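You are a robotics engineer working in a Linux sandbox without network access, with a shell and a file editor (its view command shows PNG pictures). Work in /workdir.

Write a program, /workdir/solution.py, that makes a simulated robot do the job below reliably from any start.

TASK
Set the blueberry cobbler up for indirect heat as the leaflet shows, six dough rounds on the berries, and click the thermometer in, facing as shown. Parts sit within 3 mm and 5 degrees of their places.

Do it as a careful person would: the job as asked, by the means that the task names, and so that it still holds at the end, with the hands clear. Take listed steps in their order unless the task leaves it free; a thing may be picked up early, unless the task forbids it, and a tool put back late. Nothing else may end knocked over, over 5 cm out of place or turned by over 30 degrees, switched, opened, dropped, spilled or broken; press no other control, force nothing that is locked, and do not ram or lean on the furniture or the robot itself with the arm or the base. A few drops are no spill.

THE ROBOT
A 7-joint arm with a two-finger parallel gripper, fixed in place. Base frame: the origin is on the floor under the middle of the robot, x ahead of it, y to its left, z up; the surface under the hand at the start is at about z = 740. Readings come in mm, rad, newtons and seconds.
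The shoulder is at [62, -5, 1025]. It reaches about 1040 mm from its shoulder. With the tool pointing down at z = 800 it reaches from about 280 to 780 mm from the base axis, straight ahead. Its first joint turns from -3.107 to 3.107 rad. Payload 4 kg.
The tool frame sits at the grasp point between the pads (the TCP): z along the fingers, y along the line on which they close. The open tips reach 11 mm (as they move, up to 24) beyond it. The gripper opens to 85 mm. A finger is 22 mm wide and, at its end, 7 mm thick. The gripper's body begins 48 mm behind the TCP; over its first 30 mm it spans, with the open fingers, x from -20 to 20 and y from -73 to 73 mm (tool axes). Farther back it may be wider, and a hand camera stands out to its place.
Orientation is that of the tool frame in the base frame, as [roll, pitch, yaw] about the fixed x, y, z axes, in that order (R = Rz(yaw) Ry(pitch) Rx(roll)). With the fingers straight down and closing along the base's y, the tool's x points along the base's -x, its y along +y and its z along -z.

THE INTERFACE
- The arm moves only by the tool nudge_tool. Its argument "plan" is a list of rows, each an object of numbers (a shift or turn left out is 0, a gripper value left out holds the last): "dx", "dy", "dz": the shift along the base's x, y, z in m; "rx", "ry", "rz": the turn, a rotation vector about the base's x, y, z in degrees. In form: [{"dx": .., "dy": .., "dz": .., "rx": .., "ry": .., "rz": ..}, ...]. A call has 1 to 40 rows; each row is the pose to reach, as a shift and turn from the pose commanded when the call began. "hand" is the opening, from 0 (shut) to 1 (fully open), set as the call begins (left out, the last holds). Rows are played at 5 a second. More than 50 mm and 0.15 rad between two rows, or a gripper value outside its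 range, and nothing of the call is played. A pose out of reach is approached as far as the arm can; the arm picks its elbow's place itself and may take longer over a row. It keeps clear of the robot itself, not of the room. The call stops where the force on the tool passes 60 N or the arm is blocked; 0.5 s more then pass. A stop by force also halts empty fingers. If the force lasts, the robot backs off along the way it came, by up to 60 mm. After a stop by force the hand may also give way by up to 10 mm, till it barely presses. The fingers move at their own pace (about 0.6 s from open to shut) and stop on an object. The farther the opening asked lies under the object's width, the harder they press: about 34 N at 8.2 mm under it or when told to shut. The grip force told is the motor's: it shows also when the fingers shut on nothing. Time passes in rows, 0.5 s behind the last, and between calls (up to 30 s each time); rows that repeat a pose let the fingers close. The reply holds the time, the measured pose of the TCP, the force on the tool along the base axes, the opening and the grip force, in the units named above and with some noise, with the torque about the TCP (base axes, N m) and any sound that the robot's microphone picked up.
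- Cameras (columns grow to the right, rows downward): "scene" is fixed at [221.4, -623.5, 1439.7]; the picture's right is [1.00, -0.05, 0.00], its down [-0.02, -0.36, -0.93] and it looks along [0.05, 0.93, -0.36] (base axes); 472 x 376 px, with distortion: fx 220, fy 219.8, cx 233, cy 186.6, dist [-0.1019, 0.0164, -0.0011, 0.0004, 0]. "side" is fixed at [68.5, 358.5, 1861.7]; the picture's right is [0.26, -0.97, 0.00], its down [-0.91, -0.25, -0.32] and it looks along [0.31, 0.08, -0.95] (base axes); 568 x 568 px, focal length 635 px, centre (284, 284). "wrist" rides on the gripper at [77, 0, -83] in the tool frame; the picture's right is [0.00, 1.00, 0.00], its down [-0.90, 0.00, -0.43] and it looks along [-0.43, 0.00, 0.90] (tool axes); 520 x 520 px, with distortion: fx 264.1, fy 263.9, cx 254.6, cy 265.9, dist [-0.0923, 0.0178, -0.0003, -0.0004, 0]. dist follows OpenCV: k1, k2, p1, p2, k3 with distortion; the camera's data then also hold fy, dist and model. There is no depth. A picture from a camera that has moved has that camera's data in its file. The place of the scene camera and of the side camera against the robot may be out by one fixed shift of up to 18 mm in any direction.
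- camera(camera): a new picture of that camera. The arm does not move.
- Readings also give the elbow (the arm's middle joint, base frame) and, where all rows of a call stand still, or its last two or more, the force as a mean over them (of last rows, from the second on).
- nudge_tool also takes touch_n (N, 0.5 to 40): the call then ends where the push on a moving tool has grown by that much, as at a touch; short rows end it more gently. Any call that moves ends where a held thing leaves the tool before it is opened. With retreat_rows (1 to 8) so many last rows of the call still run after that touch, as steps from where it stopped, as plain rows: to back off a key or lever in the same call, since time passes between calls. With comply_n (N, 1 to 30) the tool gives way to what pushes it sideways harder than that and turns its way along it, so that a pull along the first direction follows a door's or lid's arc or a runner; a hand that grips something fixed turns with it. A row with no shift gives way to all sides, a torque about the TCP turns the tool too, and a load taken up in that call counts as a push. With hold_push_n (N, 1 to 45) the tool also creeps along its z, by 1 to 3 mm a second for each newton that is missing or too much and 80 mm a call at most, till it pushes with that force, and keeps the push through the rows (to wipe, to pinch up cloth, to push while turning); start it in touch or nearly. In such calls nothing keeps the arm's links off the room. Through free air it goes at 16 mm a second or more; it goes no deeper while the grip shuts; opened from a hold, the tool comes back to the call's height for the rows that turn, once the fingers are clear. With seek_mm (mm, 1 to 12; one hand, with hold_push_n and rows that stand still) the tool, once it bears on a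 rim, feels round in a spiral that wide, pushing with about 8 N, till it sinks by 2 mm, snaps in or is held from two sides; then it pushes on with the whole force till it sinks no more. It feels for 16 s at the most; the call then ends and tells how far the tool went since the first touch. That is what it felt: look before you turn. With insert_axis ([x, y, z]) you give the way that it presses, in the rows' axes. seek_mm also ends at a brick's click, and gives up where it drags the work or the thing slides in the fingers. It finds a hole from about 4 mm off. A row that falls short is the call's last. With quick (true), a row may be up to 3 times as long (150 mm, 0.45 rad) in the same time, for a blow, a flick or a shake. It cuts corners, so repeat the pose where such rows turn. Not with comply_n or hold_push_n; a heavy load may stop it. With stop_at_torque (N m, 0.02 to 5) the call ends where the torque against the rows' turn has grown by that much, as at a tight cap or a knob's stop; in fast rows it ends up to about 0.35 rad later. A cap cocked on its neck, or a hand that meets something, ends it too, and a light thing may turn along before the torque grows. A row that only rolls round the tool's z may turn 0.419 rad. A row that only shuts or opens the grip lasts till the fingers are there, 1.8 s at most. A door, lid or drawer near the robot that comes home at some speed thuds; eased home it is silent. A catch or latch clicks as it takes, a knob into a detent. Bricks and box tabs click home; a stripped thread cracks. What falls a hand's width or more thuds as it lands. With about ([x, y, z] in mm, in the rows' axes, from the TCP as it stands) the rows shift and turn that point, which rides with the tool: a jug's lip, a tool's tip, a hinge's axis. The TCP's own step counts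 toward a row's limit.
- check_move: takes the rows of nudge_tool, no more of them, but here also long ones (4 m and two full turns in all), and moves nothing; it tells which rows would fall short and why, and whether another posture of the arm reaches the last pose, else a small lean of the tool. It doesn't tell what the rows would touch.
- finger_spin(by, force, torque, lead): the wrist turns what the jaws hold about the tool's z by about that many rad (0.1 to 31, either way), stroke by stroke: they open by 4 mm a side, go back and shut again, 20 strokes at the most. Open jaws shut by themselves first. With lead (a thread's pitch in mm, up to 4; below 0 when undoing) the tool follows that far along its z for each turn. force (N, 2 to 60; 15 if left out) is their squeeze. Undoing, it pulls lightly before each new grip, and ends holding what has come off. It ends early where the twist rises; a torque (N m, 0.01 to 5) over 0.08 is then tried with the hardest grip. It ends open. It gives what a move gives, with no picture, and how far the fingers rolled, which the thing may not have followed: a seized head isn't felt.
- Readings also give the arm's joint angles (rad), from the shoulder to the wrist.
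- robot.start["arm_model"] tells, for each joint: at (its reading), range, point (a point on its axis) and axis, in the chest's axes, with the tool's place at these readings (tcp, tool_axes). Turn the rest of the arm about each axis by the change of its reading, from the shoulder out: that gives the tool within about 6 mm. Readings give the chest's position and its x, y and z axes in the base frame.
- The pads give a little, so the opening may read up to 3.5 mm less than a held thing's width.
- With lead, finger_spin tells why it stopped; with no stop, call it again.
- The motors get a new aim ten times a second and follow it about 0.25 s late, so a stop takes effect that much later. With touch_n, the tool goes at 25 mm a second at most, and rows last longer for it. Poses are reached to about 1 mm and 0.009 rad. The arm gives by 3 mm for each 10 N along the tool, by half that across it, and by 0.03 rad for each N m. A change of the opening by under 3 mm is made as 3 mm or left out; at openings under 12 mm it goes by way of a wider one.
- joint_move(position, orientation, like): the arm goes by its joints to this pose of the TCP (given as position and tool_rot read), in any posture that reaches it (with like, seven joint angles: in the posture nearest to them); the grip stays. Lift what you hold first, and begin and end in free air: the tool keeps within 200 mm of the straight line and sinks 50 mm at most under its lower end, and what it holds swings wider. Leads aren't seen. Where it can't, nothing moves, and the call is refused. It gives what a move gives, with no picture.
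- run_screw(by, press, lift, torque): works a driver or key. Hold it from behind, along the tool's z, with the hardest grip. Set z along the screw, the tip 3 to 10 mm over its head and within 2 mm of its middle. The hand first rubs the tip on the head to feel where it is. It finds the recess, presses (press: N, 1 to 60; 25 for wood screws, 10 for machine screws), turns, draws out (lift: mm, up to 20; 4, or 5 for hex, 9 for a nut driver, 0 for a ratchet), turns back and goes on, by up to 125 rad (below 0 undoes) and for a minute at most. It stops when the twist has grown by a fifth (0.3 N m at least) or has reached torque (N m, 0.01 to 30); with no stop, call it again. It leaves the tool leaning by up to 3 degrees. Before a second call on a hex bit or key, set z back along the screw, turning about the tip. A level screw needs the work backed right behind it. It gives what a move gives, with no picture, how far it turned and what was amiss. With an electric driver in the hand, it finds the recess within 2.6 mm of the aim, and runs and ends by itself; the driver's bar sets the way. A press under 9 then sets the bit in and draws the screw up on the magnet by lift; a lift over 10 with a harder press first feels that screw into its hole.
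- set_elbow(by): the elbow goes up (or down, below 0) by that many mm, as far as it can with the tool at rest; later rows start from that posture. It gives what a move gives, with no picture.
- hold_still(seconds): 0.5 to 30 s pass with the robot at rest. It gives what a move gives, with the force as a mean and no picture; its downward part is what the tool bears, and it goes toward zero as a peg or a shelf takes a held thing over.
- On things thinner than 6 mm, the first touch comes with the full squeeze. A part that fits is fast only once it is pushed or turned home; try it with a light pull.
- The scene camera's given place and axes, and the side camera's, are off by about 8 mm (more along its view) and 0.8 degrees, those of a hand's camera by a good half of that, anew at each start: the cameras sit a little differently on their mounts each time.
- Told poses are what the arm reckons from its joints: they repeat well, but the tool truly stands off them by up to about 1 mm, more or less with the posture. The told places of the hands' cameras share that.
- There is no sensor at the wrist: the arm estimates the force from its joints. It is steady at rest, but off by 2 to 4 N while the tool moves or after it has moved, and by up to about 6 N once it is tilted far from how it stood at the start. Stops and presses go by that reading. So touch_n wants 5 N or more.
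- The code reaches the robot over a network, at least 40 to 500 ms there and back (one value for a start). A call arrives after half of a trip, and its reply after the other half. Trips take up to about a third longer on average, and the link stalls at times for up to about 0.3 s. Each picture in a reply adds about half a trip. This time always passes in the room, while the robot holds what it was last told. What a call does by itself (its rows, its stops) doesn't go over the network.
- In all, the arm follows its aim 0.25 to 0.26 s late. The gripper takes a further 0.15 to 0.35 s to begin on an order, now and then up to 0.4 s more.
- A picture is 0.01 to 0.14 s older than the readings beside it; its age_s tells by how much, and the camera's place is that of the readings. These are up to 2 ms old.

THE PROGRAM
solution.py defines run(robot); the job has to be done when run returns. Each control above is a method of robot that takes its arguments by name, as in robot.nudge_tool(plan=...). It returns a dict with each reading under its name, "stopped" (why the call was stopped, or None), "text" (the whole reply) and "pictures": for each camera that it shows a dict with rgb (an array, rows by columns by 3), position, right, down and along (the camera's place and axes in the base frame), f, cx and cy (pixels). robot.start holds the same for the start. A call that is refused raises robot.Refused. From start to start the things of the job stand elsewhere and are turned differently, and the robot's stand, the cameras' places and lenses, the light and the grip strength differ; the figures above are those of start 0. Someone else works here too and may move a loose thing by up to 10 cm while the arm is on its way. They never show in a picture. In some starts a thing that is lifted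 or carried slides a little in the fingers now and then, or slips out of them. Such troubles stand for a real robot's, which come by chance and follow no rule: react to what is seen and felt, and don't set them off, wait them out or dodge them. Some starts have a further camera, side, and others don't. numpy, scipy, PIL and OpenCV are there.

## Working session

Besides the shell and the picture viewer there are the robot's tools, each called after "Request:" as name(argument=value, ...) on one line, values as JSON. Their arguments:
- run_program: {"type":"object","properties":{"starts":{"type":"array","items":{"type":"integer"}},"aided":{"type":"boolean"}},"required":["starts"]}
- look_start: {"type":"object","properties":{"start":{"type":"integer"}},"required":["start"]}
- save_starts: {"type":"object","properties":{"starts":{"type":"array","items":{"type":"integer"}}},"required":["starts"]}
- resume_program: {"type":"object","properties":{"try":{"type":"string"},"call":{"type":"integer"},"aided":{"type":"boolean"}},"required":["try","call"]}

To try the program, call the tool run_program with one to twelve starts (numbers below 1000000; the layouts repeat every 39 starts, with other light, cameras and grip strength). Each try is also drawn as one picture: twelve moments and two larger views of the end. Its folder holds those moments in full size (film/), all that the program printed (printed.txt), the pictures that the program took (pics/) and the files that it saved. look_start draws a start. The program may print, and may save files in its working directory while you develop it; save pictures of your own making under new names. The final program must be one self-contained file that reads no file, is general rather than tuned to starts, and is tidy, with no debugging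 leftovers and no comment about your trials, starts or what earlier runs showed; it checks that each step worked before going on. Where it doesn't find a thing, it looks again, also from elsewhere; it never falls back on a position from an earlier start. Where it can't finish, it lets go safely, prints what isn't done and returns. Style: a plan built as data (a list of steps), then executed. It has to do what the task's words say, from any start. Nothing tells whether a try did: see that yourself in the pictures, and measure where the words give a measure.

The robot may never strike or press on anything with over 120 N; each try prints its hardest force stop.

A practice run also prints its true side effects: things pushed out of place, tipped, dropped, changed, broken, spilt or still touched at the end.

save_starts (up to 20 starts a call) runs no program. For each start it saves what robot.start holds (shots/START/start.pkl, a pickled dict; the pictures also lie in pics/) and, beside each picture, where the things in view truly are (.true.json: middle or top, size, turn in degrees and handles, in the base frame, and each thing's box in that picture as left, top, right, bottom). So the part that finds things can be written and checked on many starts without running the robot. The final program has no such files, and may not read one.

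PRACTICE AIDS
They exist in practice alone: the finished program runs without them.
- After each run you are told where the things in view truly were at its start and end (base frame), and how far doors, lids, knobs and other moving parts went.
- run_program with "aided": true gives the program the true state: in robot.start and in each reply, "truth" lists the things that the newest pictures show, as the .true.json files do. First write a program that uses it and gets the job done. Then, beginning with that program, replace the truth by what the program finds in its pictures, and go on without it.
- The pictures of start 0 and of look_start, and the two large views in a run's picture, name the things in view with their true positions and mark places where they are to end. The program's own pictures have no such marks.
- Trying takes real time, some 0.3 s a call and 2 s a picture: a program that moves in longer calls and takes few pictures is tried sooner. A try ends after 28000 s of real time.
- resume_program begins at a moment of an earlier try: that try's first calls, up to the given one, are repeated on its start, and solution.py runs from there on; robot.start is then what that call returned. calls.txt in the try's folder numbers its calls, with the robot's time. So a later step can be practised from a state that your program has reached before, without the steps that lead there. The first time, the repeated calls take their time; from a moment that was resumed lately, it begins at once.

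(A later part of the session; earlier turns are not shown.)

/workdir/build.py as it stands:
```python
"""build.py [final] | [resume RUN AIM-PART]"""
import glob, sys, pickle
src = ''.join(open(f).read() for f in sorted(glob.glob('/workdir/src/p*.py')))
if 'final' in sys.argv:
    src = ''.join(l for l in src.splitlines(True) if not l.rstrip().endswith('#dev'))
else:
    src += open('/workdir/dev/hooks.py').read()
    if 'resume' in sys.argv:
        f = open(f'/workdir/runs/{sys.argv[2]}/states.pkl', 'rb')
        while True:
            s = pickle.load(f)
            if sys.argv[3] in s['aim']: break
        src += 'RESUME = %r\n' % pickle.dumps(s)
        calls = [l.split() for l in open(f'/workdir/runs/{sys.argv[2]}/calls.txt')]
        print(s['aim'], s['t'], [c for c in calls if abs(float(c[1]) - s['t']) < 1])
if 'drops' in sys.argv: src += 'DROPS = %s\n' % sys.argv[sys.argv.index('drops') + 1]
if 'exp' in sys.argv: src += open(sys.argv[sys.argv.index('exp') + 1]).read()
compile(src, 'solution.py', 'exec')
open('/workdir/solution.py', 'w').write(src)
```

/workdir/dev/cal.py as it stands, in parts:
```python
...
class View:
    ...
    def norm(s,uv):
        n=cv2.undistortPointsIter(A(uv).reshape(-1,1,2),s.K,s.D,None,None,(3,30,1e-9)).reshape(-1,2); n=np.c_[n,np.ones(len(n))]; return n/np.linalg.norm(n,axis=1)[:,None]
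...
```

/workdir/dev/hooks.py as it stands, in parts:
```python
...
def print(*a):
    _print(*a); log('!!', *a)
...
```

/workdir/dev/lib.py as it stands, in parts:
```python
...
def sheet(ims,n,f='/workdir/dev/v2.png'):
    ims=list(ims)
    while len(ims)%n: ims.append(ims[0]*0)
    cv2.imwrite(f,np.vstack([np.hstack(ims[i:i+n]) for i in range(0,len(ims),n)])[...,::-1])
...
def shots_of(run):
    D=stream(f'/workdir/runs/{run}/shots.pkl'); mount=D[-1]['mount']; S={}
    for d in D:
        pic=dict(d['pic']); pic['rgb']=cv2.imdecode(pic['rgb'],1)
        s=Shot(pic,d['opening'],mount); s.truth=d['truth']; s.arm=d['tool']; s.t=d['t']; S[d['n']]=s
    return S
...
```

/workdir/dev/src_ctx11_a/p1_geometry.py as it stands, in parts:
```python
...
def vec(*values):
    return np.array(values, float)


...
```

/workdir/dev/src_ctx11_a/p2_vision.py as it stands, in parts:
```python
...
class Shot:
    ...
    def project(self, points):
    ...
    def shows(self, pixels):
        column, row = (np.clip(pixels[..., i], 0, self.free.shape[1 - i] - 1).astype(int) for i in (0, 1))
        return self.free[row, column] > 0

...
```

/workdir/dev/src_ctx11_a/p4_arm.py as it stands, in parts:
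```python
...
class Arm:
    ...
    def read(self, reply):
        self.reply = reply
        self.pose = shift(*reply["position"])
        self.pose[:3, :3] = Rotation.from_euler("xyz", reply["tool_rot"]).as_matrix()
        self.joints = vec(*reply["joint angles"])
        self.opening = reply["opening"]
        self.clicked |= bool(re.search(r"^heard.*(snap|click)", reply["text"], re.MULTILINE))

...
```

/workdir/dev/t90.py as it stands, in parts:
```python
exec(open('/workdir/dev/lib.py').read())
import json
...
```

Request:
run_program(starts=[43,45,47,48,49,53,55,56,60,61], aided=true)

```text
start 43: the program ran to its end; ended at 982 s after 443 calls; force stops 0; side effects: none; picture: runs/059_start43/film.png
truly, at the start (base frame, mm): iron baking grate middle [691.0, 158.0, 757.0], turned -91.0 degrees; heat shield middle [659.0, 466.0, 750.0], turned 96.0 degrees; wire trivet middle [792.0, -160.0, 755.0], turned -102.0 degrees; blueberry dish middle [488.0, -134.0, 766.0], turned -94.0 degrees; dough round middle [451.0, 314.0, 758.0], turned 25.0 degrees; dough round middle [425.0, 232.0, 757.0], turned 168.0 degrees; dough round middle [438.0, 86.0, 757.0], turned 72.0 degrees; dough round middle [511.0, 71.0, 754.0], turned 156.0 degrees; dough round middle [530.0, 205.0, 758.0], turned 2.0 degrees; dough round middle [443.0, 160.0, 758.0], turned 16.0 degrees; grate thermometer middle [456.0, 552.0, 748.0], turned -92.0 degrees; wooden block middle [475.0, 435.0, 751.0], turned -90.0 degrees; floured board middle [493.0, 205.0, 744.0], turned -90.0 degrees
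truly, at the end (base frame, mm): iron baking grate middle [691.0, 158.0, 757.0], turned -91.0 degrees; heat shield middle [691.0, 171.0, 767.0], turned 88.0 degrees; wire trivet middle [691.0, 172.0, 776.0], turned -91.0 degrees; blueberry dish middle [691.0, 173.0, 817.0], turned 89.0 degrees; dough round middle [665.0, 229.0, 835.0], turned -177.0 degrees; dough round middle [661.0, 116.0, 835.0], turned 100.0 degrees; dough round middle [720.0, 228.0, 835.0], turned -160.0 degrees; dough round middle [719.0, 172.0, 835.0], turned -155.0 degrees; dough round middle [663.0, 173.0, 835.0], turned -42.0 degrees; dough round middle [717.0, 116.0, 835.0], turned 30.0 degrees; grate thermometer middle [456.0, 552.0, 748.0], turned -92.0 degrees; floured board middle [493.0, 205.0, 744.0], turned -90.0 degrees; leaflet middle [928.0, 212.0, 873.0], turned -84.0 degrees; wooden block middle [475.0, 435.0, 751.0], turned -90.0 degrees
Done.

start 45: the program ran to its end; ended at 1152 s after 569 calls; force stops 0; side effects: cb round5 on the floor; picture: runs/059_start45/film.png
truly, at the start (base frame, mm): iron baking grate middle [612.0, -138.0, 757.0], turned -135.0 degrees; heat shield middle [770.0, 66.0, 750.0], turned -44.0 degrees; wire trivet middle [510.0, -484.0, 755.0], turned 133.0 degrees; blueberry dish middle [249.0, -244.0, 766.0], turned -144.0 degrees; dough round middle [562.0, 117.0, 756.0], turned -41.0 degrees; dough round middle [478.0, 54.0, 758.0], turned 49.0 degrees; dough round middle [413.0, 16.0, 758.0], turned -99.0 degrees; dough round middle [576.0, 26.0, 758.0], turned -71.0 degrees; dough round middle [517.0, -22.0, 758.0], turned -48.0 degrees; dough round middle [478.0, -73.0, 758.0], turned 24.0 degrees; grate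 thermometer middle [766.0, 267.0, 748.0], turned 38.0 degrees; wooden block middle [644.0, 184.0, 751.0], turned -135.0 degrees; floured board middle [494.0, 6.0, 744.0], turned -140.0 degrees
truly, at the end (base frame, mm): iron baking grate middle [612.0, -138.0, 757.0], turned -135.0 degrees; heat shield middle [621.0, -128.0, 767.0], turned 45.0 degrees; wire trivet middle [621.0, -129.0, 776.0], turned -135.0 degrees; blueberry dish middle [621.0, -127.0, 817.0], turned 45.0 degrees; dough round middle [601.0, -110.0, 835.0], turned -86.0 degrees; dough round middle [641.0, -70.0, 835.0], turned 41.0 degrees; dough round middle [562.0, -147.0, 835.0], turned -36.0 degrees; dough round middle [642.0, -148.0, 835.0], turned -79.0 degrees; dough round middle [680.0, -108.0, 835.0], turned -58.0 degrees; dough round middle [-994.0, 1511.0, 10.0], turned -94.0 degrees; grate thermometer middle [766.0, 267.0, 748.0], turned 38.0 degrees; floured board middle [493.0, 6.0, 744.0], turned -140.0 degrees; wooden block middle [644.0, 184.0, 751.0], turned -135.0 degrees; leaflet middle [792.0, -303.0, 873.0], turned -127.0 degrees
front middle dough round: ugh round isn't where it was
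back right dough round: ough round isn't to be found
gone
Done.

start 47: the program ran to its end; ended at 1049 s after 534 calls; force stops 0; side effects: cb round5 on the floor; picture: runs/059_start47/film.png
truly, at the start (base frame, mm): iron baking grate middle [544.0, 455.0, 757.0], turned -91.0 degrees; heat shield middle [528.0, 754.0, 750.0], turned -171.0 degrees; wire trivet middle [583.0, 100.0, 755.0], turned -72.0 degrees; blueberry dish middle [368.0, 150.0, 766.0], turned -87.0 degrees; dough round middle [311.0, 513.0, 758.0], turned -142.0 degrees; dough round middle [397.0, 416.0, 758.0], turned 27.0 degrees; dough round middle [307.0, 330.0, 758.0], turned 75.0 degrees; dough round middle [398.0, 495.0, 758.0], turned -20.0 degrees; dough round middle [324.0, 814.0, 750.0], turned 112.0 degrees; dough round middle [400.0, 344.0, 758.0], turned 26.0 degrees; grate thermometer middle [381.0, 551.0, 753.0], turned -175.0 degrees; floured board middle [362.0, 419.0, 744.0], turned -89.0 degrees
truly, at the end (base frame, mm): iron baking grate middle [544.0, 455.0, 757.0], turned -91.0 degrees; heat shield middle [545.0, 467.0, 767.0], turned -91.0 degrees; wire trivet middle [546.0, 468.0, 776.0], turned -91.0 degrees; blueberry dish middle [545.0, 469.0, 817.0], turned 89.0 degrees; dough round middle [516.0, 414.0, 835.0], turned -102.0 degrees; dough round middle [574.0, 468.0, 835.0], turned -72.0 degrees; dough round middle [517.0, 525.0, 835.0], turned 60.0 degrees; dough round middle [572.0, 413.0, 835.0], turned -26.0 degrees; dough round middle [517.0, 468.0, 835.0], turned 62.0 degrees; dough round middle [225.0, -246.0, 22.0], turned 31.0 degrees; grate thermometer middle [379.0, 552.0, 753.0], turned -176.0 degrees; floured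 board middle [362.0, 419.0, 744.0], turned -89.0 degrees; wooden block middle [325.0, 685.0, 751.0], turned -90.0 degrees; leaflet middle [803.0, 478.0, 873.0], turned -98.0 degrees
front middle dough round: ugh round isn't where it was
back left dough round: ough round isn't to be found
gone
ok over the six rounds:  way to take the dough round
ok over the six rounds:  way to take the dough round
ok over the six rounds:  way to take the dough round
ok over the six rounds:  way to take the dough round
Done.

start 48: the program ran to its end; ended at 1161 s after 634 calls; force stops 0; side effects: none; picture: runs/059_start48/film.png
truly, at the start (base frame, mm): iron baking grate middle [587.0, 384.0, 757.0], turned -85.0 degrees; heat shield middle [603.0, 690.0, 750.0], turned 84.0 degrees; wire trivet middle [651.0, 12.0, 755.0], turned -95.0 degrees; blueberry dish middle [442.0, 42.0, 766.0], turned 75.0 degrees; dough round middle [405.0, 568.0, 750.0], turned 140.0 degrees; dough round middle [356.0, 405.0, 758.0], turned -67.0 degrees; dough round middle [324.0, 322.0, 757.0], turned 13.0 degrees; dough round middle [430.0, 481.0, 758.0], turned -21.0 degrees; dough round middle [430.0, 405.0, 758.0], turned 2.0 degrees; dough round middle [420.0, 238.0, 750.0], turned -30.0 degrees; grate thermometer middle [503.0, 732.0, 748.0], turned -19.0 degrees; gas valve middle [515.0, -200.0, 764.0], turned -73.0 degrees; gas valve middle [585.0, -200.0, 764.0], turned -56.0 degrees; gas valve middle [445.0, -200.0, 764.0], turned -90.0 degrees; sealing washer middle [515.0, -285.0, 762.0], turned -90.0 degrees; sealing washer middle [573.0, -285.0, 762.0], turned -90.0 degrees
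truly, at the end (base frame, mm): iron baking grate middle [587.0, 384.0, 757.0], turned -84.0 degrees; heat shield middle [587.0, 397.0, 767.0], turned 96.0 degrees; wire trivet middle [587.0, 397.0, 776.0], turned -84.0 degrees; blueberry dish middle [585.0, 398.0, 817.0], turned -85.0 degrees; dough round middle [562.0, 338.0, 835.0], turned 40.0 degrees; dough round middle [356.0, 405.0, 758.0], turned -67.0 degrees; dough round middle [553.0, 451.0, 835.0], turned 46.0 degrees; dough round middle [430.0, 481.0, 758.0], turned -21.0 degrees; dough round middle [430.0, 405.0, 758.0], turned 2.0 degrees; dough round middle [557.0, 397.0, 835.0], turned -49.0 degrees; grate thermometer middle [503.0, 732.0, 748.0], turned -19.0 degrees; floured board middle [393.0, 405.0, 744.0], turned -90.0 degrees; leaflet middle [849.0, 407.0, 873.0], turned -86.0 degrees; wooden block middle [374.0, 683.0, 751.0], turned -82.0 degrees
front right dough round:  way to take the dough round
front right dough round: und doesn't come to lie flat
front right dough round:  way to take the dough round
front right dough round:  way to take the dough round
front right dough round:  way to take the dough round
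front right dough round: n't come to sit in its place
front right dough round: n't come to sit in its place
Not done: the front right dough round; the back middle dough round; the back left dough round; the back right dough round; a look over the six rounds.

start 49: the program ran to its end; ended at 1046 s after 548 calls; force stops 0; side effects: none; picture: runs/059_start49/film.png
truly, at the start (base frame, mm): iron baking grate middle [530.0, 435.0, 757.0], turned -90.0 degrees; heat shield middle [566.0, 738.0, 750.0], turned 14.0 degrees; wire trivet middle [550.0, 143.0, 755.0], turned -90.0 degrees; blueberry dish middle [383.0, 81.0, 766.0], turned 85.0 degrees; dough round middle [290.0, 376.0, 758.0], turned -76.0 degrees; dough round middle [348.0, 764.0, 750.0], turned 37.0 degrees; dough round middle [280.0, 294.0, 754.0], turned 154.0 degrees; dough round middle [381.0, 497.0, 758.0], turned -103.0 degrees; dough round middle [373.0, 600.0, 750.0], turned 10.0 degrees; dough round middle [372.0, 353.0, 758.0], turned 26.0 degrees; grate thermometer middle [242.0, 679.0, 747.0], turned 81.0 degrees; floured board middle [333.0, 428.0, 744.0], turned -89.0 degrees; gas valve middle [395.0, -150.0, 764.0], turned -90.0 degrees; gas valve middle [465.0, -150.0, 764.0], turned -73.0 degrees; gas valve middle [535.0, -150.0, 764.0], turned -56.0 degrees
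truly, at the end (base frame, mm): iron baking grate middle [530.0, 435.0, 757.0], turned -90.0 degrees; heat shield middle [531.0, 448.0, 767.0], turned 90.0 degrees; wire trivet middle [532.0, 449.0, 776.0], turned -91.0 degrees; blueberry dish middle [530.0, 450.0, 817.0], turned -90.0 degrees; dough round middle [503.0, 505.0, 835.0], turned 160.0 degrees; dough round middle [559.0, 394.0, 835.0], turned -99.0 degrees; dough round middle [503.0, 450.0, 835.0], turned -38.0 degrees; dough round middle [559.0, 505.0, 835.0], turned -152.0 degrees; dough round middle [559.0, 450.0, 835.0], turned -113.0 degrees; dough round middle [503.0, 394.0, 835.0], turned 64.0 degrees; grate thermometer middle [242.0, 679.0, 747.0], turned 81.0 degrees; floured board middle [333.0, 428.0, 744.0], turned -89.0 degrees; wooden block middle [325.0, 685.0, 751.0], turned -90.0 degrees; leaflet middle [765.0, 395.0, 873.0], turned -83.0 degrees
heat shield on the grate: at shield isn't where it was
Done.

start 53: the program ran to its end; ended at 518 s after 277 calls; force stops 0; side effects: cb round1 on the floor; picture: runs/059_start53/film.png
truly, at the start (base frame, mm): iron baking grate middle [357.0, -444.0, 757.0], turned 177.0 degrees; heat shield middle [692.0, -422.0, 750.0], turned -73.0 degrees; wire trivet middle [19.0, -502.0, 755.0], turned -71.0 degrees; blueberry dish middle [85.0, -257.0, 766.0], turned 179.0 degrees; dough round middle [517.0, -166.0, 755.0], turned 103.0 degrees; dough round middle [378.0, -184.0, 758.0], turned -75.0 degrees; dough round middle [310.0, -188.0, 758.0], turned 91.0 degrees; dough round middle [525.0, -258.0, 757.0], turned -102.0 degrees; dough round middle [405.0, -280.0, 758.0], turned -88.0 degrees; dough round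 middle [278.0, -264.0, 755.0], turned 63.0 degrees; grate thermometer middle [773.0, -206.0, 748.0], turned -56.0 degrees; gas valve middle [-200.0, -365.0, 764.0], turned -163.0 degrees; gas valve middle [-200.0, -435.0, 764.0], turned -146.0 degrees; gas valve middle [-200.0, -295.0, 764.0], turned 180.0 degrees
truly, at the end (base frame, mm): iron baking grate middle [357.0, -444.0, 757.0], turned 177.0 degrees; heat shield middle [371.0, -445.0, 767.0], turned -3.0 degrees; wire trivet middle [372.0, -445.0, 776.0], turned -3.0 degrees; blueberry dish middle [372.0, -444.0, 817.0], turned 177.0 degrees; dough round middle [318.0, -413.0, 835.0], turned 173.0 degrees; dough round middle [363.0, 225.0, 10.0], turned 162.0 degrees; dough round middle [314.0, -469.0, 835.0], turned 97.0 degrees; dough round middle [430.0, -420.0, 835.0], turned -134.0 degrees; dough round middle [374.0, -416.0, 835.0], turned -104.0 degrees; dough round middle [370.0, -472.0, 835.0], turned 1.0 degrees; grate thermometer middle [773.0, -206.0, 748.0], turned -56.0 degrees; floured board middle [405.0, -243.0, 744.0], turned 180.0 degrees; leaflet middle [370.0, -708.0, 873.0], turned -176.0 degrees; wooden block middle [692.0, -227.0, 751.0], turned -173.0 degrees
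back left dough round: ough round isn't to be found
gone
Done.

start 55: the program ran to its end; ended at 760 s after 331 calls; force stops 0; side effects: none; picture: runs/059_start55/film.png
truly, at the start (base frame, mm): iron baking grate middle [709.0, -54.0, 757.0], turned -135.0 degrees; heat shield middle [933.0, 139.0, 750.0], turned -136.0 degrees; wire trivet middle [488.0, -369.0, 755.0], turned -95.0 degrees; blueberry dish middle [368.0, -149.0, 766.0], turned -126.0 degrees; dough round middle [647.0, 287.0, 750.0], turned -62.0 degrees; dough round middle [572.0, 149.0, 758.0], turned 51.0 degrees; dough round middle [526.0, 77.0, 758.0], turned -91.0 degrees; dough round middle [707.0, 179.0, 755.0], turned -134.0 degrees; dough round middle [632.0, 76.0, 758.0], turned -45.0 degrees; dough round middle [548.0, -16.0, 756.0], turned -125.0 degrees; grate thermometer middle [844.0, 355.0, 748.0], turned -126.0 degrees; floured board middle [607.0, 103.0, 744.0], turned -137.0 degrees; wooden block middle [750.0, 290.0, 751.0], turned -135.0 degrees
truly, at the end (base frame, mm): iron baking grate middle [709.0, -54.0, 757.0], turned -135.0 degrees; heat shield middle [719.0, -44.0, 767.0], turned -135.0 degrees; wire trivet middle [720.0, -44.0, 776.0], turned -136.0 degrees; blueberry dish middle [720.0, -44.0, 817.0], turned 45.0 degrees; dough round middle [647.0, 287.0, 750.0], turned -62.0 degrees; dough round middle [559.0, 170.0, 754.0], turned 51.0 degrees; dough round middle [525.0, 76.0, 758.0], turned -93.0 degrees; dough round middle [433.0, -438.0, 762.0], turned -50.0 degrees; dough round middle [632.0, 76.0, 758.0], turned -45.0 degrees; dough round middle [548.0, -16.0, 756.0], turned -125.0 degrees; grate thermometer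 middle [844.0, 355.0, 748.0], turned -126.0 degrees; leaflet middle [934.0, -194.0, 873.0], turned -138.0 degrees; floured board middle [607.0, 103.0, 744.0], turned -137.0 degrees; wooden block middle [750.0, 290.0, 751.0], turned -135.0 degrees
front middle dough round: ough round isn't to be found
front middle dough round: ough round isn't to be found
front middle dough round: ough round isn't to be found
front middle dough round: ough round isn't to be found
front middle dough round: ough round isn't to be found
front middle dough round: ough round isn't to be found
front middle dough round: ough round isn't to be found
Not done: the front middle dough round; the front left dough round; the front right dough round; the back middle dough round; the back left dough round; the back right dough round; a look over the six rounds.

start 56: the program ran to its end; ended at 1331 s after 658 calls; force stops 0; side effects: none; picture: runs/059_start56/film.png
truly, at the start (base frame, mm): iron baking grate middle [452.0, -440.0, 757.0], turned 176.0 degrees; heat shield middle [726.0, -448.0, 750.0], turned 77.0 degrees; wire trivet middle [70.0, -608.0, 755.0], turned -161.0 degrees; blueberry dish middle [138.0, -270.0, 766.0], turned -174.0 degrees; dough round middle [528.0, -215.0, 758.0], turned 177.0 degrees; dough round middle [433.0, -188.0, 758.0], turned -85.0 degrees; dough round middle [341.0, -180.0, 758.0], turned -100.0 degrees; dough round middle [524.0, -289.0, 758.0], turned -114.0 degrees; dough round middle [414.0, -275.0, 758.0], turned -100.0 degrees; dough round middle [340.0, -291.0, 758.0], turned 16.0 degrees; grate thermometer middle [590.0, -191.0, 752.0], turned -77.0 degrees; floured board middle [450.0, -247.0, 744.0], turned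 177.0 degrees; leaflet middle [483.0, -699.0, 873.0], turned 179.0 degrees
truly, at the end (base frame, mm): iron baking grate middle [452.0, -440.0, 757.0], turned 176.0 degrees; heat shield middle [467.0, -441.0, 767.0], turned -4.0 degrees; wire trivet middle [466.0, -441.0, 776.0], turned 176.0 degrees; blueberry dish middle [467.0, -441.0, 817.0], turned -4.0 degrees; dough round middle [409.0, -466.0, 835.0], turned 159.0 degrees; dough round middle [523.0, -417.0, 835.0], turned -73.0 degrees; dough round middle [468.0, -414.0, 835.0], turned 164.0 degrees; dough round middle [465.0, -470.0, 835.0], turned -138.0 degrees; dough round middle [413.0, -410.0, 835.0], turned -53.0 degrees; dough round middle [521.0, -472.0, 835.0], turned -137.0 degrees; grate thermometer middle [590.0, -191.0, 752.0], turned -77.0 degrees; floured board middle [450.0, -247.0, 744.0], turned 177.0 degrees; wooden block middle [685.0, -225.0, 751.0], turned -180.0 degrees; leaflet middle [483.0, -699.0, 873.0], turned 179.0 degrees
back right dough round: ugh round isn't where it was
Done.

start 60: the program ran to its end; ended at 705 s after 370 calls; force stops 0; side effects: none; picture: runs/059_start60/film.png
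truly, at the start (base frame, mm): iron baking grate middle [732.0, -23.0, 757.0], turned -135.0 degrees; heat shield middle [973.0, 144.0, 750.0], turned -54.0 degrees; wire trivet middle [491.0, -271.0, 755.0], turned -140.0 degrees; blueberry dish middle [386.0, -136.0, 766.0], turned 48.0 degrees; dough round middle [664.0, 248.0, 756.0], turned 69.0 degrees; dough round middle [588.0, 151.0, 758.0], turned -112.0 degrees; dough round middle [485.0, 81.0, 756.0], turned 165.0 degrees; dough round middle [717.0, 168.0, 758.0], turned 48.0 degrees; dough round middle [640.0, 98.0, 758.0], turned -43.0 degrees; dough round middle [586.0, 45.0, 758.0], turned -20.0 degrees; grate thermometer middle [826.0, 372.0, 748.0], turned 114.0 degrees; floured board middle [614.0, 125.0, 744.0], turned -135.0 degrees
truly, at the end (base frame, mm): iron baking grate middle [732.0, -23.0, 757.0], turned -135.0 degrees; heat shield middle [743.0, -14.0, 767.0], turned -135.0 degrees; wire trivet middle [743.0, -13.0, 776.0], turned -135.0 degrees; blueberry dish middle [742.0, -13.0, 817.0], turned -135.0 degrees; dough round middle [762.0, 47.0, 835.0], turned 78.0 degrees; dough round middle [588.0, 151.0, 758.0], turned -112.0 degrees; dough round middle [723.0, 5.0, 835.0], turned -77.0 degrees; dough round middle [717.0, 168.0, 758.0], turned 48.0 degrees; dough round middle [640.0, 98.0, 758.0], turned -43.0 degrees; dough round middle [452.0, -339.0, 762.0], turned -41.0 degrees; grate thermometer middle [826.0, 372.0, 748.0], turned 114.0 degrees; floured board middle [614.0, 125.0, 744.0], turned -135.0 degrees; leaflet middle [812.0, -266.0, 873.0], turned -138.0 degrees; wooden block middle [750.0, 290.0, 751.0], turned -135.0 degrees
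front right dough round: ough round isn't to be found
front right dough round: ough round isn't to be found
front right dough round: ough round isn't to be found
front right dough round: ough round isn't to be found
front right dough round: ough round isn't to be found
front right dough round: ough round isn't to be found
front right dough round: ough round isn't to be found
Not done: the front right dough round; the back middle dough round; the back left dough round; the back right dough round; a look over the six rounds.

start 61: the program ran to its end; ended at 880 s after 459 calls; force stops 0; side effects: none; picture: runs/059_start61/film.png
truly, at the start (base frame, mm): iron baking grate middle [486.0, 443.0, 757.0], turned -88.0 degrees; heat shield middle [448.0, 744.0, 750.0], turned 7.0 degrees; wire trivet middle [529.0, 53.0, 755.0], turned -114.0 degrees; blueberry dish middle [315.0, 21.0, 766.0], turned 99.0 degrees; dough round middle [254.0, 810.0, 750.0], turned 155.0 degrees; dough round middle [256.0, 455.0, 758.0], turned -67.0 degrees; dough round middle [245.0, 360.0, 758.0], turned -144.0 degrees; dough round middle [324.0, 558.0, 758.0], turned 91.0 degrees; dough round middle [459.0, 245.0, 750.0], turned -153.0 degrees; dough round middle [324.0, 325.0, 755.0], turned -109.0 degrees; grate thermometer middle [231.0, 540.0, 755.0], turned 160.0 degrees; floured board middle [293.0, 455.0, 744.0], turned -90.0 degrees; wooden block middle [275.0, 685.0, 751.0], turned -90.0 degrees
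truly, at the end (base frame, mm): iron baking grate middle [486.0, 443.0, 757.0], turned -88.0 degrees; heat shield middle [486.0, 457.0, 767.0], turned 91.0 degrees; wire trivet middle [486.0, 457.0, 776.0], turned -88.0 degrees; blueberry dish middle [486.0, 457.0, 817.0], turned -89.0 degrees; dough round middle [459.0, 456.0, 835.0], turned 72.0 degrees; dough round middle [513.0, 514.0, 835.0], turned -19.0 degrees; dough round middle [454.0, 512.0, 835.0], turned 163.0 degrees; dough round middle [514.0, 457.0, 835.0], turned 40.0 degrees; dough round middle [521.0, 392.0, 835.0], turned -137.0 degrees; dough round middle [460.0, 400.0, 835.0], turned 158.0 degrees; grate thermometer middle [231.0, 540.0, 755.0], turned 160.0 degrees; floured board middle [293.0, 455.0, 744.0], turned -90.0 degrees; leaflet middle [713.0, 430.0, 873.0], turned -91.0 degrees; wooden block middle [275.0, 685.0, 751.0], turned -90.0 degrees
back right dough round:  way to take the dough round
back right dough round:  way to take the dough round
back right dough round:  way to take the dough round
back right dough round:  way to take the dough round
back right dough round:  way to take the dough round
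back right dough round:  way to take the dough round
Not done: the back right dough round; a look over the six rounds.
```

```bash
cd /workdir; python3 build.py final; for s in 55 60; do echo "=== $s"; awk '/DROP/{c++} c>=1' runs/059_start$s/log.txt | tail -n +1 | grep -v "^  way\|nudge" | tail -22 | cut -c1-230; done; grep -n "def tumbled_rounds" -B1 -A32 src/p2_vision.py; grep -n "def fit_round" -A22 src/p2_vision.py; grep -n "def is_dough" -A14 src/p2_vision.py;  grep -n "def best_pair" -A14 src/p2_vision.py
```

```text
=== 55
    seek dough round (0.59 0.45 0.44 0.39 0.38 0.38)
!! front middle dough round: ough round isn't to be found
  TRUE ((433.00 -438.00 762.00) (525.00 76.00 758.00) (548.00 -16.00 756.00) (559.00 170.00 754.00) (632.00 76.00 758.00) (647.00 287.00 750.00))
    seek dough round (0.95 0.86 0.81 0.59 0.57 0.53)
    seek dough round (0.89 0.28 0.22 0.18 0.17 0.16)
    seek dough round (0.89 0.89 0.68 0.62 0.60 0.59)
    seek dough round (0.50 0.49 0.46 0.30 0.30 0.28)
    seek dough round (0.59 0.57 0.54 0.51 0.47 0.45)
    seek dough round (0.26 0.26 0.25 0.24 0.24 0.23)
    seek dough round (0.58 0.55 0.54 0.50 0.47 0.43)
!! front middle dough round: ough round isn't to be found
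  TRUE ((433.00 -438.00 762.00) (525.00 76.00 758.00) (548.00 -16.00 756.00) (559.00 170.00 754.00) (632.00 76.00 758.00) (647.00 287.00 750.00))
    seek dough round (1.00 0.97 0.76 0.64 0.63 0.50)
    seek dough round (0.91 0.39 0.24 0.21 0.20 0.20)
    seek dough round (0.91 0.90 0.60 0.53 0.45 0.43)
    seek dough round (0.52 0.52 0.49 0.34 0.34 0.32)
    seek dough round (0.78 0.55 0.52 0.49 0.48 0.48)
    seek dough round (0.28 0.23 0.22 0.21 0.20 0.19)
    seek dough round (0.55 0.43 0.40 0.39 0.39 0.37)
!! front middle dough round: ough round isn't to be found
  TRUE ((433.00 -438.00 762.00) (525.00 76.00 758.00) (548.00 -16.00 756.00) (559.00 170.00 754.00) (632.00 76.00 758.00) (647.00 287.00 750.00))
!! Not done: the front middle dough round; the front left dough round; the front right dough round; the back middle dough round; the back left dough round; the back right dough round; a look over the six rounds.
=== 60
    seek dough round (0.64 0.47 0.40 0.35 0.35 0.34)
    seek dough round (0.60 0.56 0.47 0.45 0.45 0.45)
!! front right dough round: ough round isn't to be found
  TRUE ((452.00 -339.00 762.00) (588.00 151.00 758.00) (640.00 98.00 758.00) (717.00 168.00 758.00) (723.00 5.00 835.00) (762.00 47.00 835.00))
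    seek dough round (0.97 0.45 0.45 0.34 0.30 0.28)
    seek dough round (0.76 0.38 0.38 0.37 0.36 0.34)
    seek dough round (0.74 0.57 0.54 0.50 0.49 0.48)
!! front right dough round: ough round isn't to be found
  TRUE ((452.00 -339.00 762.00) (588.00 151.00 758.00) (640.00 98.00 758.00) (717.00 168.00 758.00) (723.00 5.00 835.00) (762.00 47.00 835.00))
    seek dough round (0.98 0.48 0.45 0.32 0.32 0.32)
    seek dough round (0.64 0.50 0.45 0.42 0.33 0.33)
    seek dough round (0.59 0.59 0.55 0.49 0.47 0.47)
    seek dough round (0.32 0.23 0.20 0.20 0.20 0.20)
    seek dough round (0.53 0.53 0.52 0.52 0.50 0.50)
!! front right dough round: ough round isn't to be found
  TRUE ((452.00 -339.00 762.00) (588.00 151.00 758.00) (640.00 98.00 758.00) (717.00 168.00 758.00) (723.00 5.00 835.00) (762.00 47.00 835.00))
    seek dough round (0.97 0.47 0.40 0.40 0.35 0.31)
    seek dough round (0.66 0.42 0.40 0.37 0.34 0.33)
    seek dough round (0.62 0.58 0.52 0.48 0.47 0.46)
!! front right dough round: ough round isn't to be found
  TRUE ((452.00 -339.00 762.00) (588.00 151.00 758.00) (640.00 98.00 758.00) (717.00 168.00 758.00) (723.00 5.00 835.00) (762.00 47.00 835.00))
!! Not done: the front right dough round; the back middle dough round; the back left dough round; the back right dough round; a look over the six rounds.
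427-
428:def tumbled_rounds(shots, foot, radius, heights):
429-    """Likely poses of a round that has fallen and may stand on its edge or lean on something."""
430-    poses = []
431-    for plane in (shift(*foot + height * UP) for height in heights):
432-        poses += [pose @ turn("y", angle) for pose in search(ROUND_ON_EDGE, shots, plane, radius, 8)
433-                  for angle in (60, 90, -60)]
434-        poses += search(ROUND_FROM_AFAR, shots, plane, radius, 8)
435-    return [pose for pose in poses if any(is_dough(shot, pose) for shot in shots)]
436-
437-
438-def top_colours(shot, pose, height, radius):
439-    rings = [arc((0, 0, height), radius * share, "any", spacing=1.).points for share in (.25, .5, .75, 1)]
440-    return shot.colours(apply(pose, np.vstack(rings)))
441-
442-
443-def is_dough(shot, pose):
444-    """Whether the top is pale yellow, or as nearly so as it can look where the picture is burnt out."""
445-    colours = top_colours(shot, shift(*place(pose)), 10 * abs(pose[2, 2]), 12)
446-    if not len(colours):
447-        return False
448-    red, green, blue = np.median(colours, 0)
449-    return green - blue > (2 if green > 253 else .05 * green) and red - green < .6 * (green - blue)
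450-
451-
452-def shows_print(shot, pose):
453-    """Whether the thermometer's side that the pose calls its top is the printed one rather than the plain back."""
454-    grey = top_colours(shot, pose, 7, 16).mean(1)
455-    return np.percentile(abs(np.diff(grey)), 93) > .11 * np.median(grey)
456-
457-
458-def plain_discs(shot, radius, height):
459-    """Poses that a plain disc at about this height would have, if it were one of the smooth ovals in the picture."""
460-    image = cv2.GaussianBlur(shot.rgb, (0, 0), .8)
384:def fit_round(shots, guess, sides):
385-    """Fits a round with one of these sides up. One that doesn't fit well at once may lean in any direction."""
386-    best = fit(ROUND, shots, guess, LOOSE * NO_SPIN)
387-    if not .4 < best.support < .9 or STEEP < tilt(guess) < 180 - STEEP:
388-        return best
389-    upright = shift(*place(best.pose)) @ turn("z", yaw(guess))
390-    leans = [upright, *(upright @ turn(turn("z", angle)[:3, 0], 20) for angle in range(0, 360, 45))]
391-    other = best_fit(ROUND, shots, [lean @ side for lean in leans for side in sides], LOOSE * NO_SPIN, 4.)
392-    return other if other.support > best.support + .02 else best
393-
394-
395-def shows_underside(shots, pose):
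396-    """Whether a round that lies flat is upside down: its underside is a little wider than its top."""
397-    wider = []
398-    for shot in shots:
399-        face = fit(ROUND_FACE, [shot], pose, FLAT * NO_SPIN, 3.).pose
400-        pixel = np.linalg.norm(shot.eye - place(face)) / shot.focal[0]
401-        matches = [match_edges(shot, edges, face, 2.5) for edges in ROUND_FACE.edges]
402-        wider += [-pixel * np.median(misses([m], face)[m.weight > .5])
403-                  for m in matches if m and (m.weight > .5).sum() > 6]
404-    return len(wider) > 1 and np.mean(wider) > .13
405-
406-
443:def is_dough(shot, pose):
444-    """Whether the top is pale yellow, or as nearly so as it can look where the picture is burnt out."""
445-    colours = top_colours(shot, shift(*place(pose)), 10 * abs(pose[2, 2]), 12)
446-    if not len(colours):
447-        return False
448-    red, green, blue = np.median(colours, 0)
449-    return green - blue > (2 if green > 253 else .05 * green) and red - green < .6 * (green - blue)
450-
451-
452-def shows_print(shot, pose):
453-    """Whether the thermometer's side that the pose calls its top is the printed one rather than the plain back."""
454-    grey = top_colours(shot, pose, 7, 16).mean(1)
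455-    return np.percentile(abs(np.diff(grey)), 93) > .11 * np.median(grey)
456-
457-
356:def best_pair(shots, shape, pose):
357-    """Two shots that show a shape at this pose large and complete, if possible from places well apart."""
358-    points = apply(pose, shape.edges[0].points)
359-
360-    def worth(shot):
361-        sight = shot.eye - place(pose)
362-        return shot.shows(shot.project(points)).mean() ** 3 * sight[2] / np.linalg.norm(sight) ** 3
363-    first, *others = sorted(shots, key=worth, reverse=True)
364-    others.sort(key=lambda shot: worth(shot) * min(np.linalg.norm(shot.eye - first.eye) + 20, 120), reverse=True)
365-    return [first, *others[:1]]
366-
367-
368-def best_fit(shape, shots, guesses, *how):
369-    return max((fit(shape, shots, guess, *how) for guess in guesses), key=attrgetter("support"), default=UNSEEN)
370-
```

```bash
cd /workdir; for s in 48 61 47; do echo "=== $s"; n=$(grep -n "no way to take" runs/059_start$s/log.txt | head -1 | cut -d: -f1); tail -n +$((n-22)) runs/059_start$s/log.txt | grep -v "^  way\|nudge\|seek\|there\|grate \|by joints" | head -$([ $s = 48 ] && echo 75 || echo 22) | cut -c1-190; done
```

```text
=== 48
=== 61
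=== 47tail: invalid number of lines: ‘+-22’
tail: invalid number of lines: ‘+-22’
tail: invalid number of lines: ‘+-22’
```

```bash
cd /workdir; for s in 48 61 47; do echo "=== $s"; n=$(grep -n "way to take" runs/059_start$s/log.txt | head -1 | cut -d: -f1); tail -n +$((n-26)) runs/059_start$s/log.txt | grep -v "^  way\|nudge\|seek\|there\|grate \|by joints" | head -$([ $s = 48 ] && echo 85 || echo 22) | cut -c1-150; done
```

```text
=== 48
  shut 42.20 1.00 (-0.30 1.00 -0.10) [ 0.3 -0.1  0.4]
  #74 round 0.47 42.20 0.50 err [-0.3 -1.2  0.1] yaw 0.0 truetilt 0
  DROP dough round 20 [  2.2 -51.1 135.2]
  lost 45.90 0.10
!! the front right dough round the dough round isn't in the fingers
  #78 top dough round [579.7 345.6 847.2] tilt 90.5 err [-1.3 -1.4  0.2] yaw 0.0 truetilt 90
  grip dough round lean 38 (0.38 0.79)
  #79 near dough round [579.7 346.2 848.4] tilt 91.3 err [-1.3 -0.8  1.4] yaw 0.0 truetilt 90
  shut 41.40 0.70 (-2.00 -1.60 0.40) [0.1 0.  0.6]
  lowered [0. 0. 0.] [ 0.6 -0.9 -0.8] 0.80 41.40 1.00
  #81 top dough round [691.2 139.6 750.3] tilt 0.0 err [-0.8 -1.4  0.3] yaw 0.0 truetilt 180
  grip dough round lean 0 (0.00 0.57)
  #82 near dough round [691.2 139.6 750.3] tilt 180.0 err [-0.8 -1.4  0.3] yaw 0.0 truetilt 180
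!! front right dough round:  way to take the dough round
  #84 top dough round [691.4 139.6 750.3] tilt 180.0 err [-0.6 -1.4  0.3] yaw 0.0 truetilt 180
  grip dough round lean 168 (0.75 1.63)
  #85 near dough round [691.4 139.7 750.3] tilt 0.0 err [-0.6 -1.3  0.3] yaw 0.0 truetilt 180
  grip dough round lean 25 (0.25 0.78)
  shut 42.20 1.20 (-1.50 -1.10 3.50) [0.1 0.2 0.4]
  lowered [0. 0. 0.] [ 0.1 -0.4 -1.2] -0.10 41.40 0.20
  #88 top dough round [690.2  32.8 750.3] tilt 180.0 err [-0.8 -1.2  0.3] yaw 0.0 truetilt 180
  grip dough round lean 168 (0.75 1.62)
  #89 near dough round [690.3  32.8 750.3] tilt 0.0 err [-0.7 -1.2  0.3] yaw 0.0 truetilt 180
  grip dough round lean 25 (0.25 0.79)
  shut 42.20 0.70 (-0.50 0.20 2.10) [0.5 0.2 0.7]
  #91 round 0.54 42.20 0.10 err [ 0.2 -0.8  0.4] yaw 0.0 truetilt 180
  lowered [0. 0. 0.] [-0.5 -0.  -0.7] 1.10 42.20 0.80
  #93 top dough round [688.5  36.1 750.3] tilt 180.0 err [-1.5 -0.9  0.3] yaw 0.0 truetilt 180
  grip dough round lean 168 (0.75 1.62)
  #94 near dough round [688.6  36.3 750.3] tilt 0.0 err [-1.4 -0.7  0.3] yaw 0.0 truetilt 180
  grip dough round lean 25 (0.25 0.79)
  shut 40.30 1.90 (-1.60 -0.20 0.10) [ 0.2 -0.2  0.5]
  lowered [0. 0. 0.] [-0.7 -0.2 -0.7] 0.20 40.30 1.90
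  #97 top dough round [688.4  32.5 750.3] tilt 180.0 err [-1.6 -0.5  0.3] yaw 0.0 truetilt 180
  grip dough round lean 168 (0.75 1.62)
  #98 near dough round [688.5  32.5 750.3] tilt 0.0 err [-1.5 -0.5  0.3] yaw 0.0 truetilt 180
  grip dough round lean 25 (0.25 0.79)
  shut 42.20 1.00 (-1.80 -0.50 0.40) [-0.6 -0.5  0.5]
  lowered [0. 0. 0.] [-0.1  0.1 -1.2] 0.50 42.20 0.70
  #101 top dough round [694.4  31.2 750.3] tilt 180.0 err [-1.6 -0.8  0.3] yaw 0.0 truetilt 180
  grip dough round lean 168 (0.75 1.62)
  #102 near dough round [694.6  31.4 750.3] tilt 0.0 err [-1.4 -0.6  0.3] yaw 0.0 truetilt 180
  grip dough round lean 25 (0.25 0.78)
  shut 42.20 1.40 (-2.70 -0.30 2.40) [-0.7  0.1  0.6]
  lowered [0. 0. 0.] [-0.3 -1.1 -1.5] -0.20 42.20 1.30
!! front right dough round: und doesn't come to lie flat
  #105 top dough round [692.5  27.  750.3] tilt 0.0 err [-1.5 -1.   0.3] yaw 0.0 truetilt 180
  grip dough round lean 0 (0.00 0.57)
  #106 near dough round [692.7  27.1 750.3] tilt 0.0 err [-1.3 -0.9  0.3] yaw 0.0 truetilt 180
  shut 41.40 0.70 (-1.40 0.50 -0.10) [ 0.  -0.   0.1]
  #108 round 0.42 41.40 0.30 err [-1.3 -0.1  0.5] yaw 0.0 truetilt 180
  lowered [0. 0. 0.] [ 0.6 -0.5 -0.8] 1.60 41.40 0.80
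  #109 round 0.71 41.40 0.80 err [-1.7  0.4  0.5] yaw 0.0 truetilt 180
  #109 down 0.54 -1.04
  #110 sits dough round (0 -28) 0.87 miss 2.91 [-1.3  2.1] err [-0.8 -1.6  0.5] yaw 0.0 truetilt 0
  #110 sits dough round (56 -28) 0.76 miss 2.47 [ 0.7 -2.4] err [-0.6 -1.8  0.5] yaw 0.0 truetilt 180
  #112 top dough round [563.3 335.3 835.5] tilt 180.0 err [-0.7 -1.7  0.5] yaw 0.0 truetilt 180
  grip dough round lean 168 (1.55 2.20)
  #113 near dough round [563.3 335.3 835.5] tilt 0.0 err [-0.7 -1.7  0.5] yaw 0.0 truetilt 180
!! front right dough round:  way to take the dough round
  #115 top dough round [563.4 335.3 835.5] tilt 180.0 err [-0.6 -1.7  0.5] yaw 0.0 truetilt 180
  grip dough round lean 168 (1.55 2.19)
  #116 near dough round [563.4 335.3 835.5] tilt 0.0 err [-0.6 -1.7  0.5] yaw 0.0 truetilt 180
!! front right dough round:  way to take the dough round
  #118 top dough round [563.2 335.2 835.5] tilt 180.0 err [-0.8 -1.8  0.5] yaw 0.0 truetilt 180
  grip dough round lean 168 (1.55 2.22)
  #119 near dough round [563.3 335.3 835.5] tilt 0.0 err [-0.7 -1.7  0.5] yaw 0.0 truetilt 180
!! front right dough round:  way to take the dough round
  #121 top dough round [563.3 335.1 835.5] tilt 0.0 err [-0.7 -1.9  0.5] yaw 0.0 truetilt 180
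  grip dough round lean 0 (0.30 1.19)
  #122 near dough round [563.4 335.2 835.5] tilt 0.0 err [-0.6 -1.8  0.5] yaw 0.0 truetilt 180
  shut 41.40 0.90 (-1.20 -0.30 1.10) [-0.1  0.2  0.1]
  #124 round 0.56 41.40 0.50 err [ 0.2 -0.7  0.2] yaw 0.0 truetilt 180
  lowered [0. 0. 0.] [-0.4  0.2 -0.6] 1.70 41.40 1.10
  #125 round 0.75 41.40 1.10 err [ 0.3 -0.8  0.5] yaw 0.0 truetilt 180
  #125 down 0.56 0.94
  #126 sits dough round (-56 -28) 0.86 miss 0.35 [-0.1  0.3] err [-1.1 -1.7  0.5] yaw 0.0 truetilt 0
  #126 sits dough round (0 -28) 0.77 miss 2.11 [-1.   1.8] err [-0.8 -1.9  0.5] yaw 0.0 truetilt 0
  #126 sits dough round (56 -28) 0.72 miss 1.49 [-1.2 -0.9] err [-0.7 -1.3  0.5] yaw 0.0 truetilt 180
  #130 top dough round [561.1 336.4 835.5] tilt 0.0 err [-0.9 -1.6  0.5] yaw 0.0 truetilt 180
  grip dough round lean 0 (0.30 1.48)
  #131 near dough round [561.2 336.5 835.5] tilt 0.0 err [-0.8 -1.5  0.5] yaw 0.0 truetilt 180
  shut 42.20 0.80 (-0.90 0.80 -0.20) [ 0.  -0.   0.2]
  #133 round 0.67 42.20 0.50 err [-1.5 -1.6  0.8] yaw 0.0 truetilt 180
  lowered [0. 0. 0.] [ 0.4  0.4 -1. ] 1.60 42.20 1.10
=== 61
  grip dough round lean 0 (0.00 0.70)
  #117 near dough round [459.3 244.6 749.9] tilt 0.0 err [ 0.3 -0.4 -0.1] yaw 0.0 truetilt 0
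  shut 41.70 1.00 (1.40 0.60 0.30) [-0.2 -0.4 -0.3]
  DROP dough round 14 [106.7   2.6 135.2]
  lost 46.50 0.20
!! the back right dough round the dough round isn't in the fingers
  #120 top dough round [498.4 360.7 849.9] tilt 3.4 err [ 0.4 -1.3  0.9] yaw 0.0 truetilt 4
  grip dough round lean 0 (0.00 0.75)
  #121 near dough round [498.6 360.8 849.4] tilt 4.9 err [ 0.6 -1.2  0.4] yaw 0.0 truetilt 4
  shut 42.00 1.20 (0.40 1.20 -0.50) [0.2 0.  0.5]
  #123 round 0.21 41.70 0.00 err [-4.6  9.2 41.4] yaw 0.0 truetilt 180
  lost 41.70 0.00
!! the back right dough round the dough round isn't in the fingers
  #127 top dough round [521.3 391.7 835.1] tilt 180.0 err [ 0.3 -0.3  0.1] yaw 0.0 truetilt 180
!! back right dough round:  way to take the dough round
  #129 top dough round [521.3 391.6 835.1] tilt 180.0 err [ 0.3 -0.4  0.1] yaw 0.0 truetilt 180
!! back right dough round:  way to take the dough round
  #131 top dough round [521.3 391.7 835.1] tilt 180.0 err [ 0.3 -0.3  0.1] yaw 0.0 truetilt 180
!! back right dough round:  way to take the dough round
  #133 top dough round [521.3 391.6 835.1] tilt 180.0 err [ 0.3 -0.4  0.1] yaw 0.0 truetilt 180
!! back right dough round:  way to take the dough round
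  #135 top dough round [521.3 391.6 835.1] tilt 180.0 err [ 0.3 -0.4  0.1] yaw 0.0 truetilt 180
=== 47
  #135 top dough round [540.2 427.8 842.7] tilt 12.0 err [-0.8 -2.2 -3.3] yaw 0.0 truetilt 42
  grip dough round lean 0 (0.00 1.19)
  #136 near dough round [540.2 427.9 842.4] tilt 10.4 err [-0.8 -2.1 -3.6] yaw 0.0 truetilt 42
  shut 41.50 1.70 (-1.10 0.20 0.00) [ 0.2 -0.2  0.6]
  lowered [0. 0. 0.] [-0.8  0.2 -0.4] 0.40 41.50 1.30
  #138 round 0.76 41.50 1.30 err [ 1.2 -0.4 -2.6] yaw 0.0 truetilt 1
  #138 down 0.60 2.77
  lowered [0. 0. 0.] [-0.6 -0.1 -1.8] 0.00 41.50 0.70
  #139 round 0.69 41.50 0.70 err [-0.8 -2.4 -1.6] yaw 0.0 truetilt 1
  #139 down 0.50 -0.46
  #140 sits dough round (56 28) 0.89 miss 1.30 [0.8 1. ] err [ 0.8 -1.3 -0.6] yaw 0.0 truetilt 0
  #140 sits dough round (0 28) 0.68 miss 1.50 [1.5 0.2] err [ 0.6 -1.1 -0.6] yaw 0.0 truetilt 0
  #140 sits dough round (56 -28) 0.89 miss 4.39 [-3.3 -2.3] err [ 0.7 -1.5 -0.6] yaw 0.0 truetilt 0
== a look over the six rounds t 950.50
  #145 top dough round [512.7 409.5 833.4] tilt 8.0 err [ 0.7 -1.5 -1.6] yaw 0.0 truetilt 0
!! ok over the six rounds:  way to take the dough round
  #148 top dough round [513.  409.7 832.7] tilt 7.6 err [ 1.  -1.3 -2.3] yaw 0.0 truetilt 0
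!! ok over the six rounds:  way to take the dough round
  #151 top dough round [512.9 409.7 833.5] tilt 7.8 err [ 0.9 -1.3 -1.5] yaw 0.0 truetilt 0
!! ok over the six rounds:  way to take the dough round
  #154 top dough round [512.5 409.9 833.3] tilt 6.0 err [ 0.5 -1.1 -1.7] yaw 0.0 truetilt 0
!! ok over the six rounds:  way to take the dough round
```

```bash
cd /workdir; cat > dev/t101.py <<'E'
exec(open('/workdir/dev/lib.py').read())
ims=[]
for run,p,last in (('059_start55',(433,-438,762),14),('059_start60',(452,-339,762),14)):
    S=shots_of(run); ks=sorted(S)[-last:]
    for k in ks:
        s=S[k]; u=s.project(vec(*p)[None])
        if s.shows(u).all():
            print(run,k,u.round(),np.linalg.norm(s.eye-p).round())
            x,y=u[0].astype(int); im=np.pad(s.rgb.astype('u1'),((60,60),(60,60),(0,0)))[y:y+120,x:x+120]
            im=cv2.resize(im,(240,240),interpolation=cv2.INTER_CUBIC); cv2.putText(im,f'{run[-2:]}/{k}',(3,14),0,.5,(255,0,255),1); ims.append(im)
sheet(ims,5)
E
python3 dev/t101.py
```

```text
059_start55 113 [[252. 191.]] 314.0
059_start55 114 [[483. 194.]] 375.0
059_start55 120 [[340. 230.]] 333.0
059_start60 114 [[416.  30.]] 397.0
059_start60 115 [[289. 266.]] 327.0
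059_start60 116 [[465. 377.]] 520.0
059_start60 119 [[251. 189.]] 312.0
059_start60 123 [[416.  30.]] 397.0
059_start60 124 [[288. 265.]] 327.0
059_start60 125 [[463. 376.]] 521.0
```

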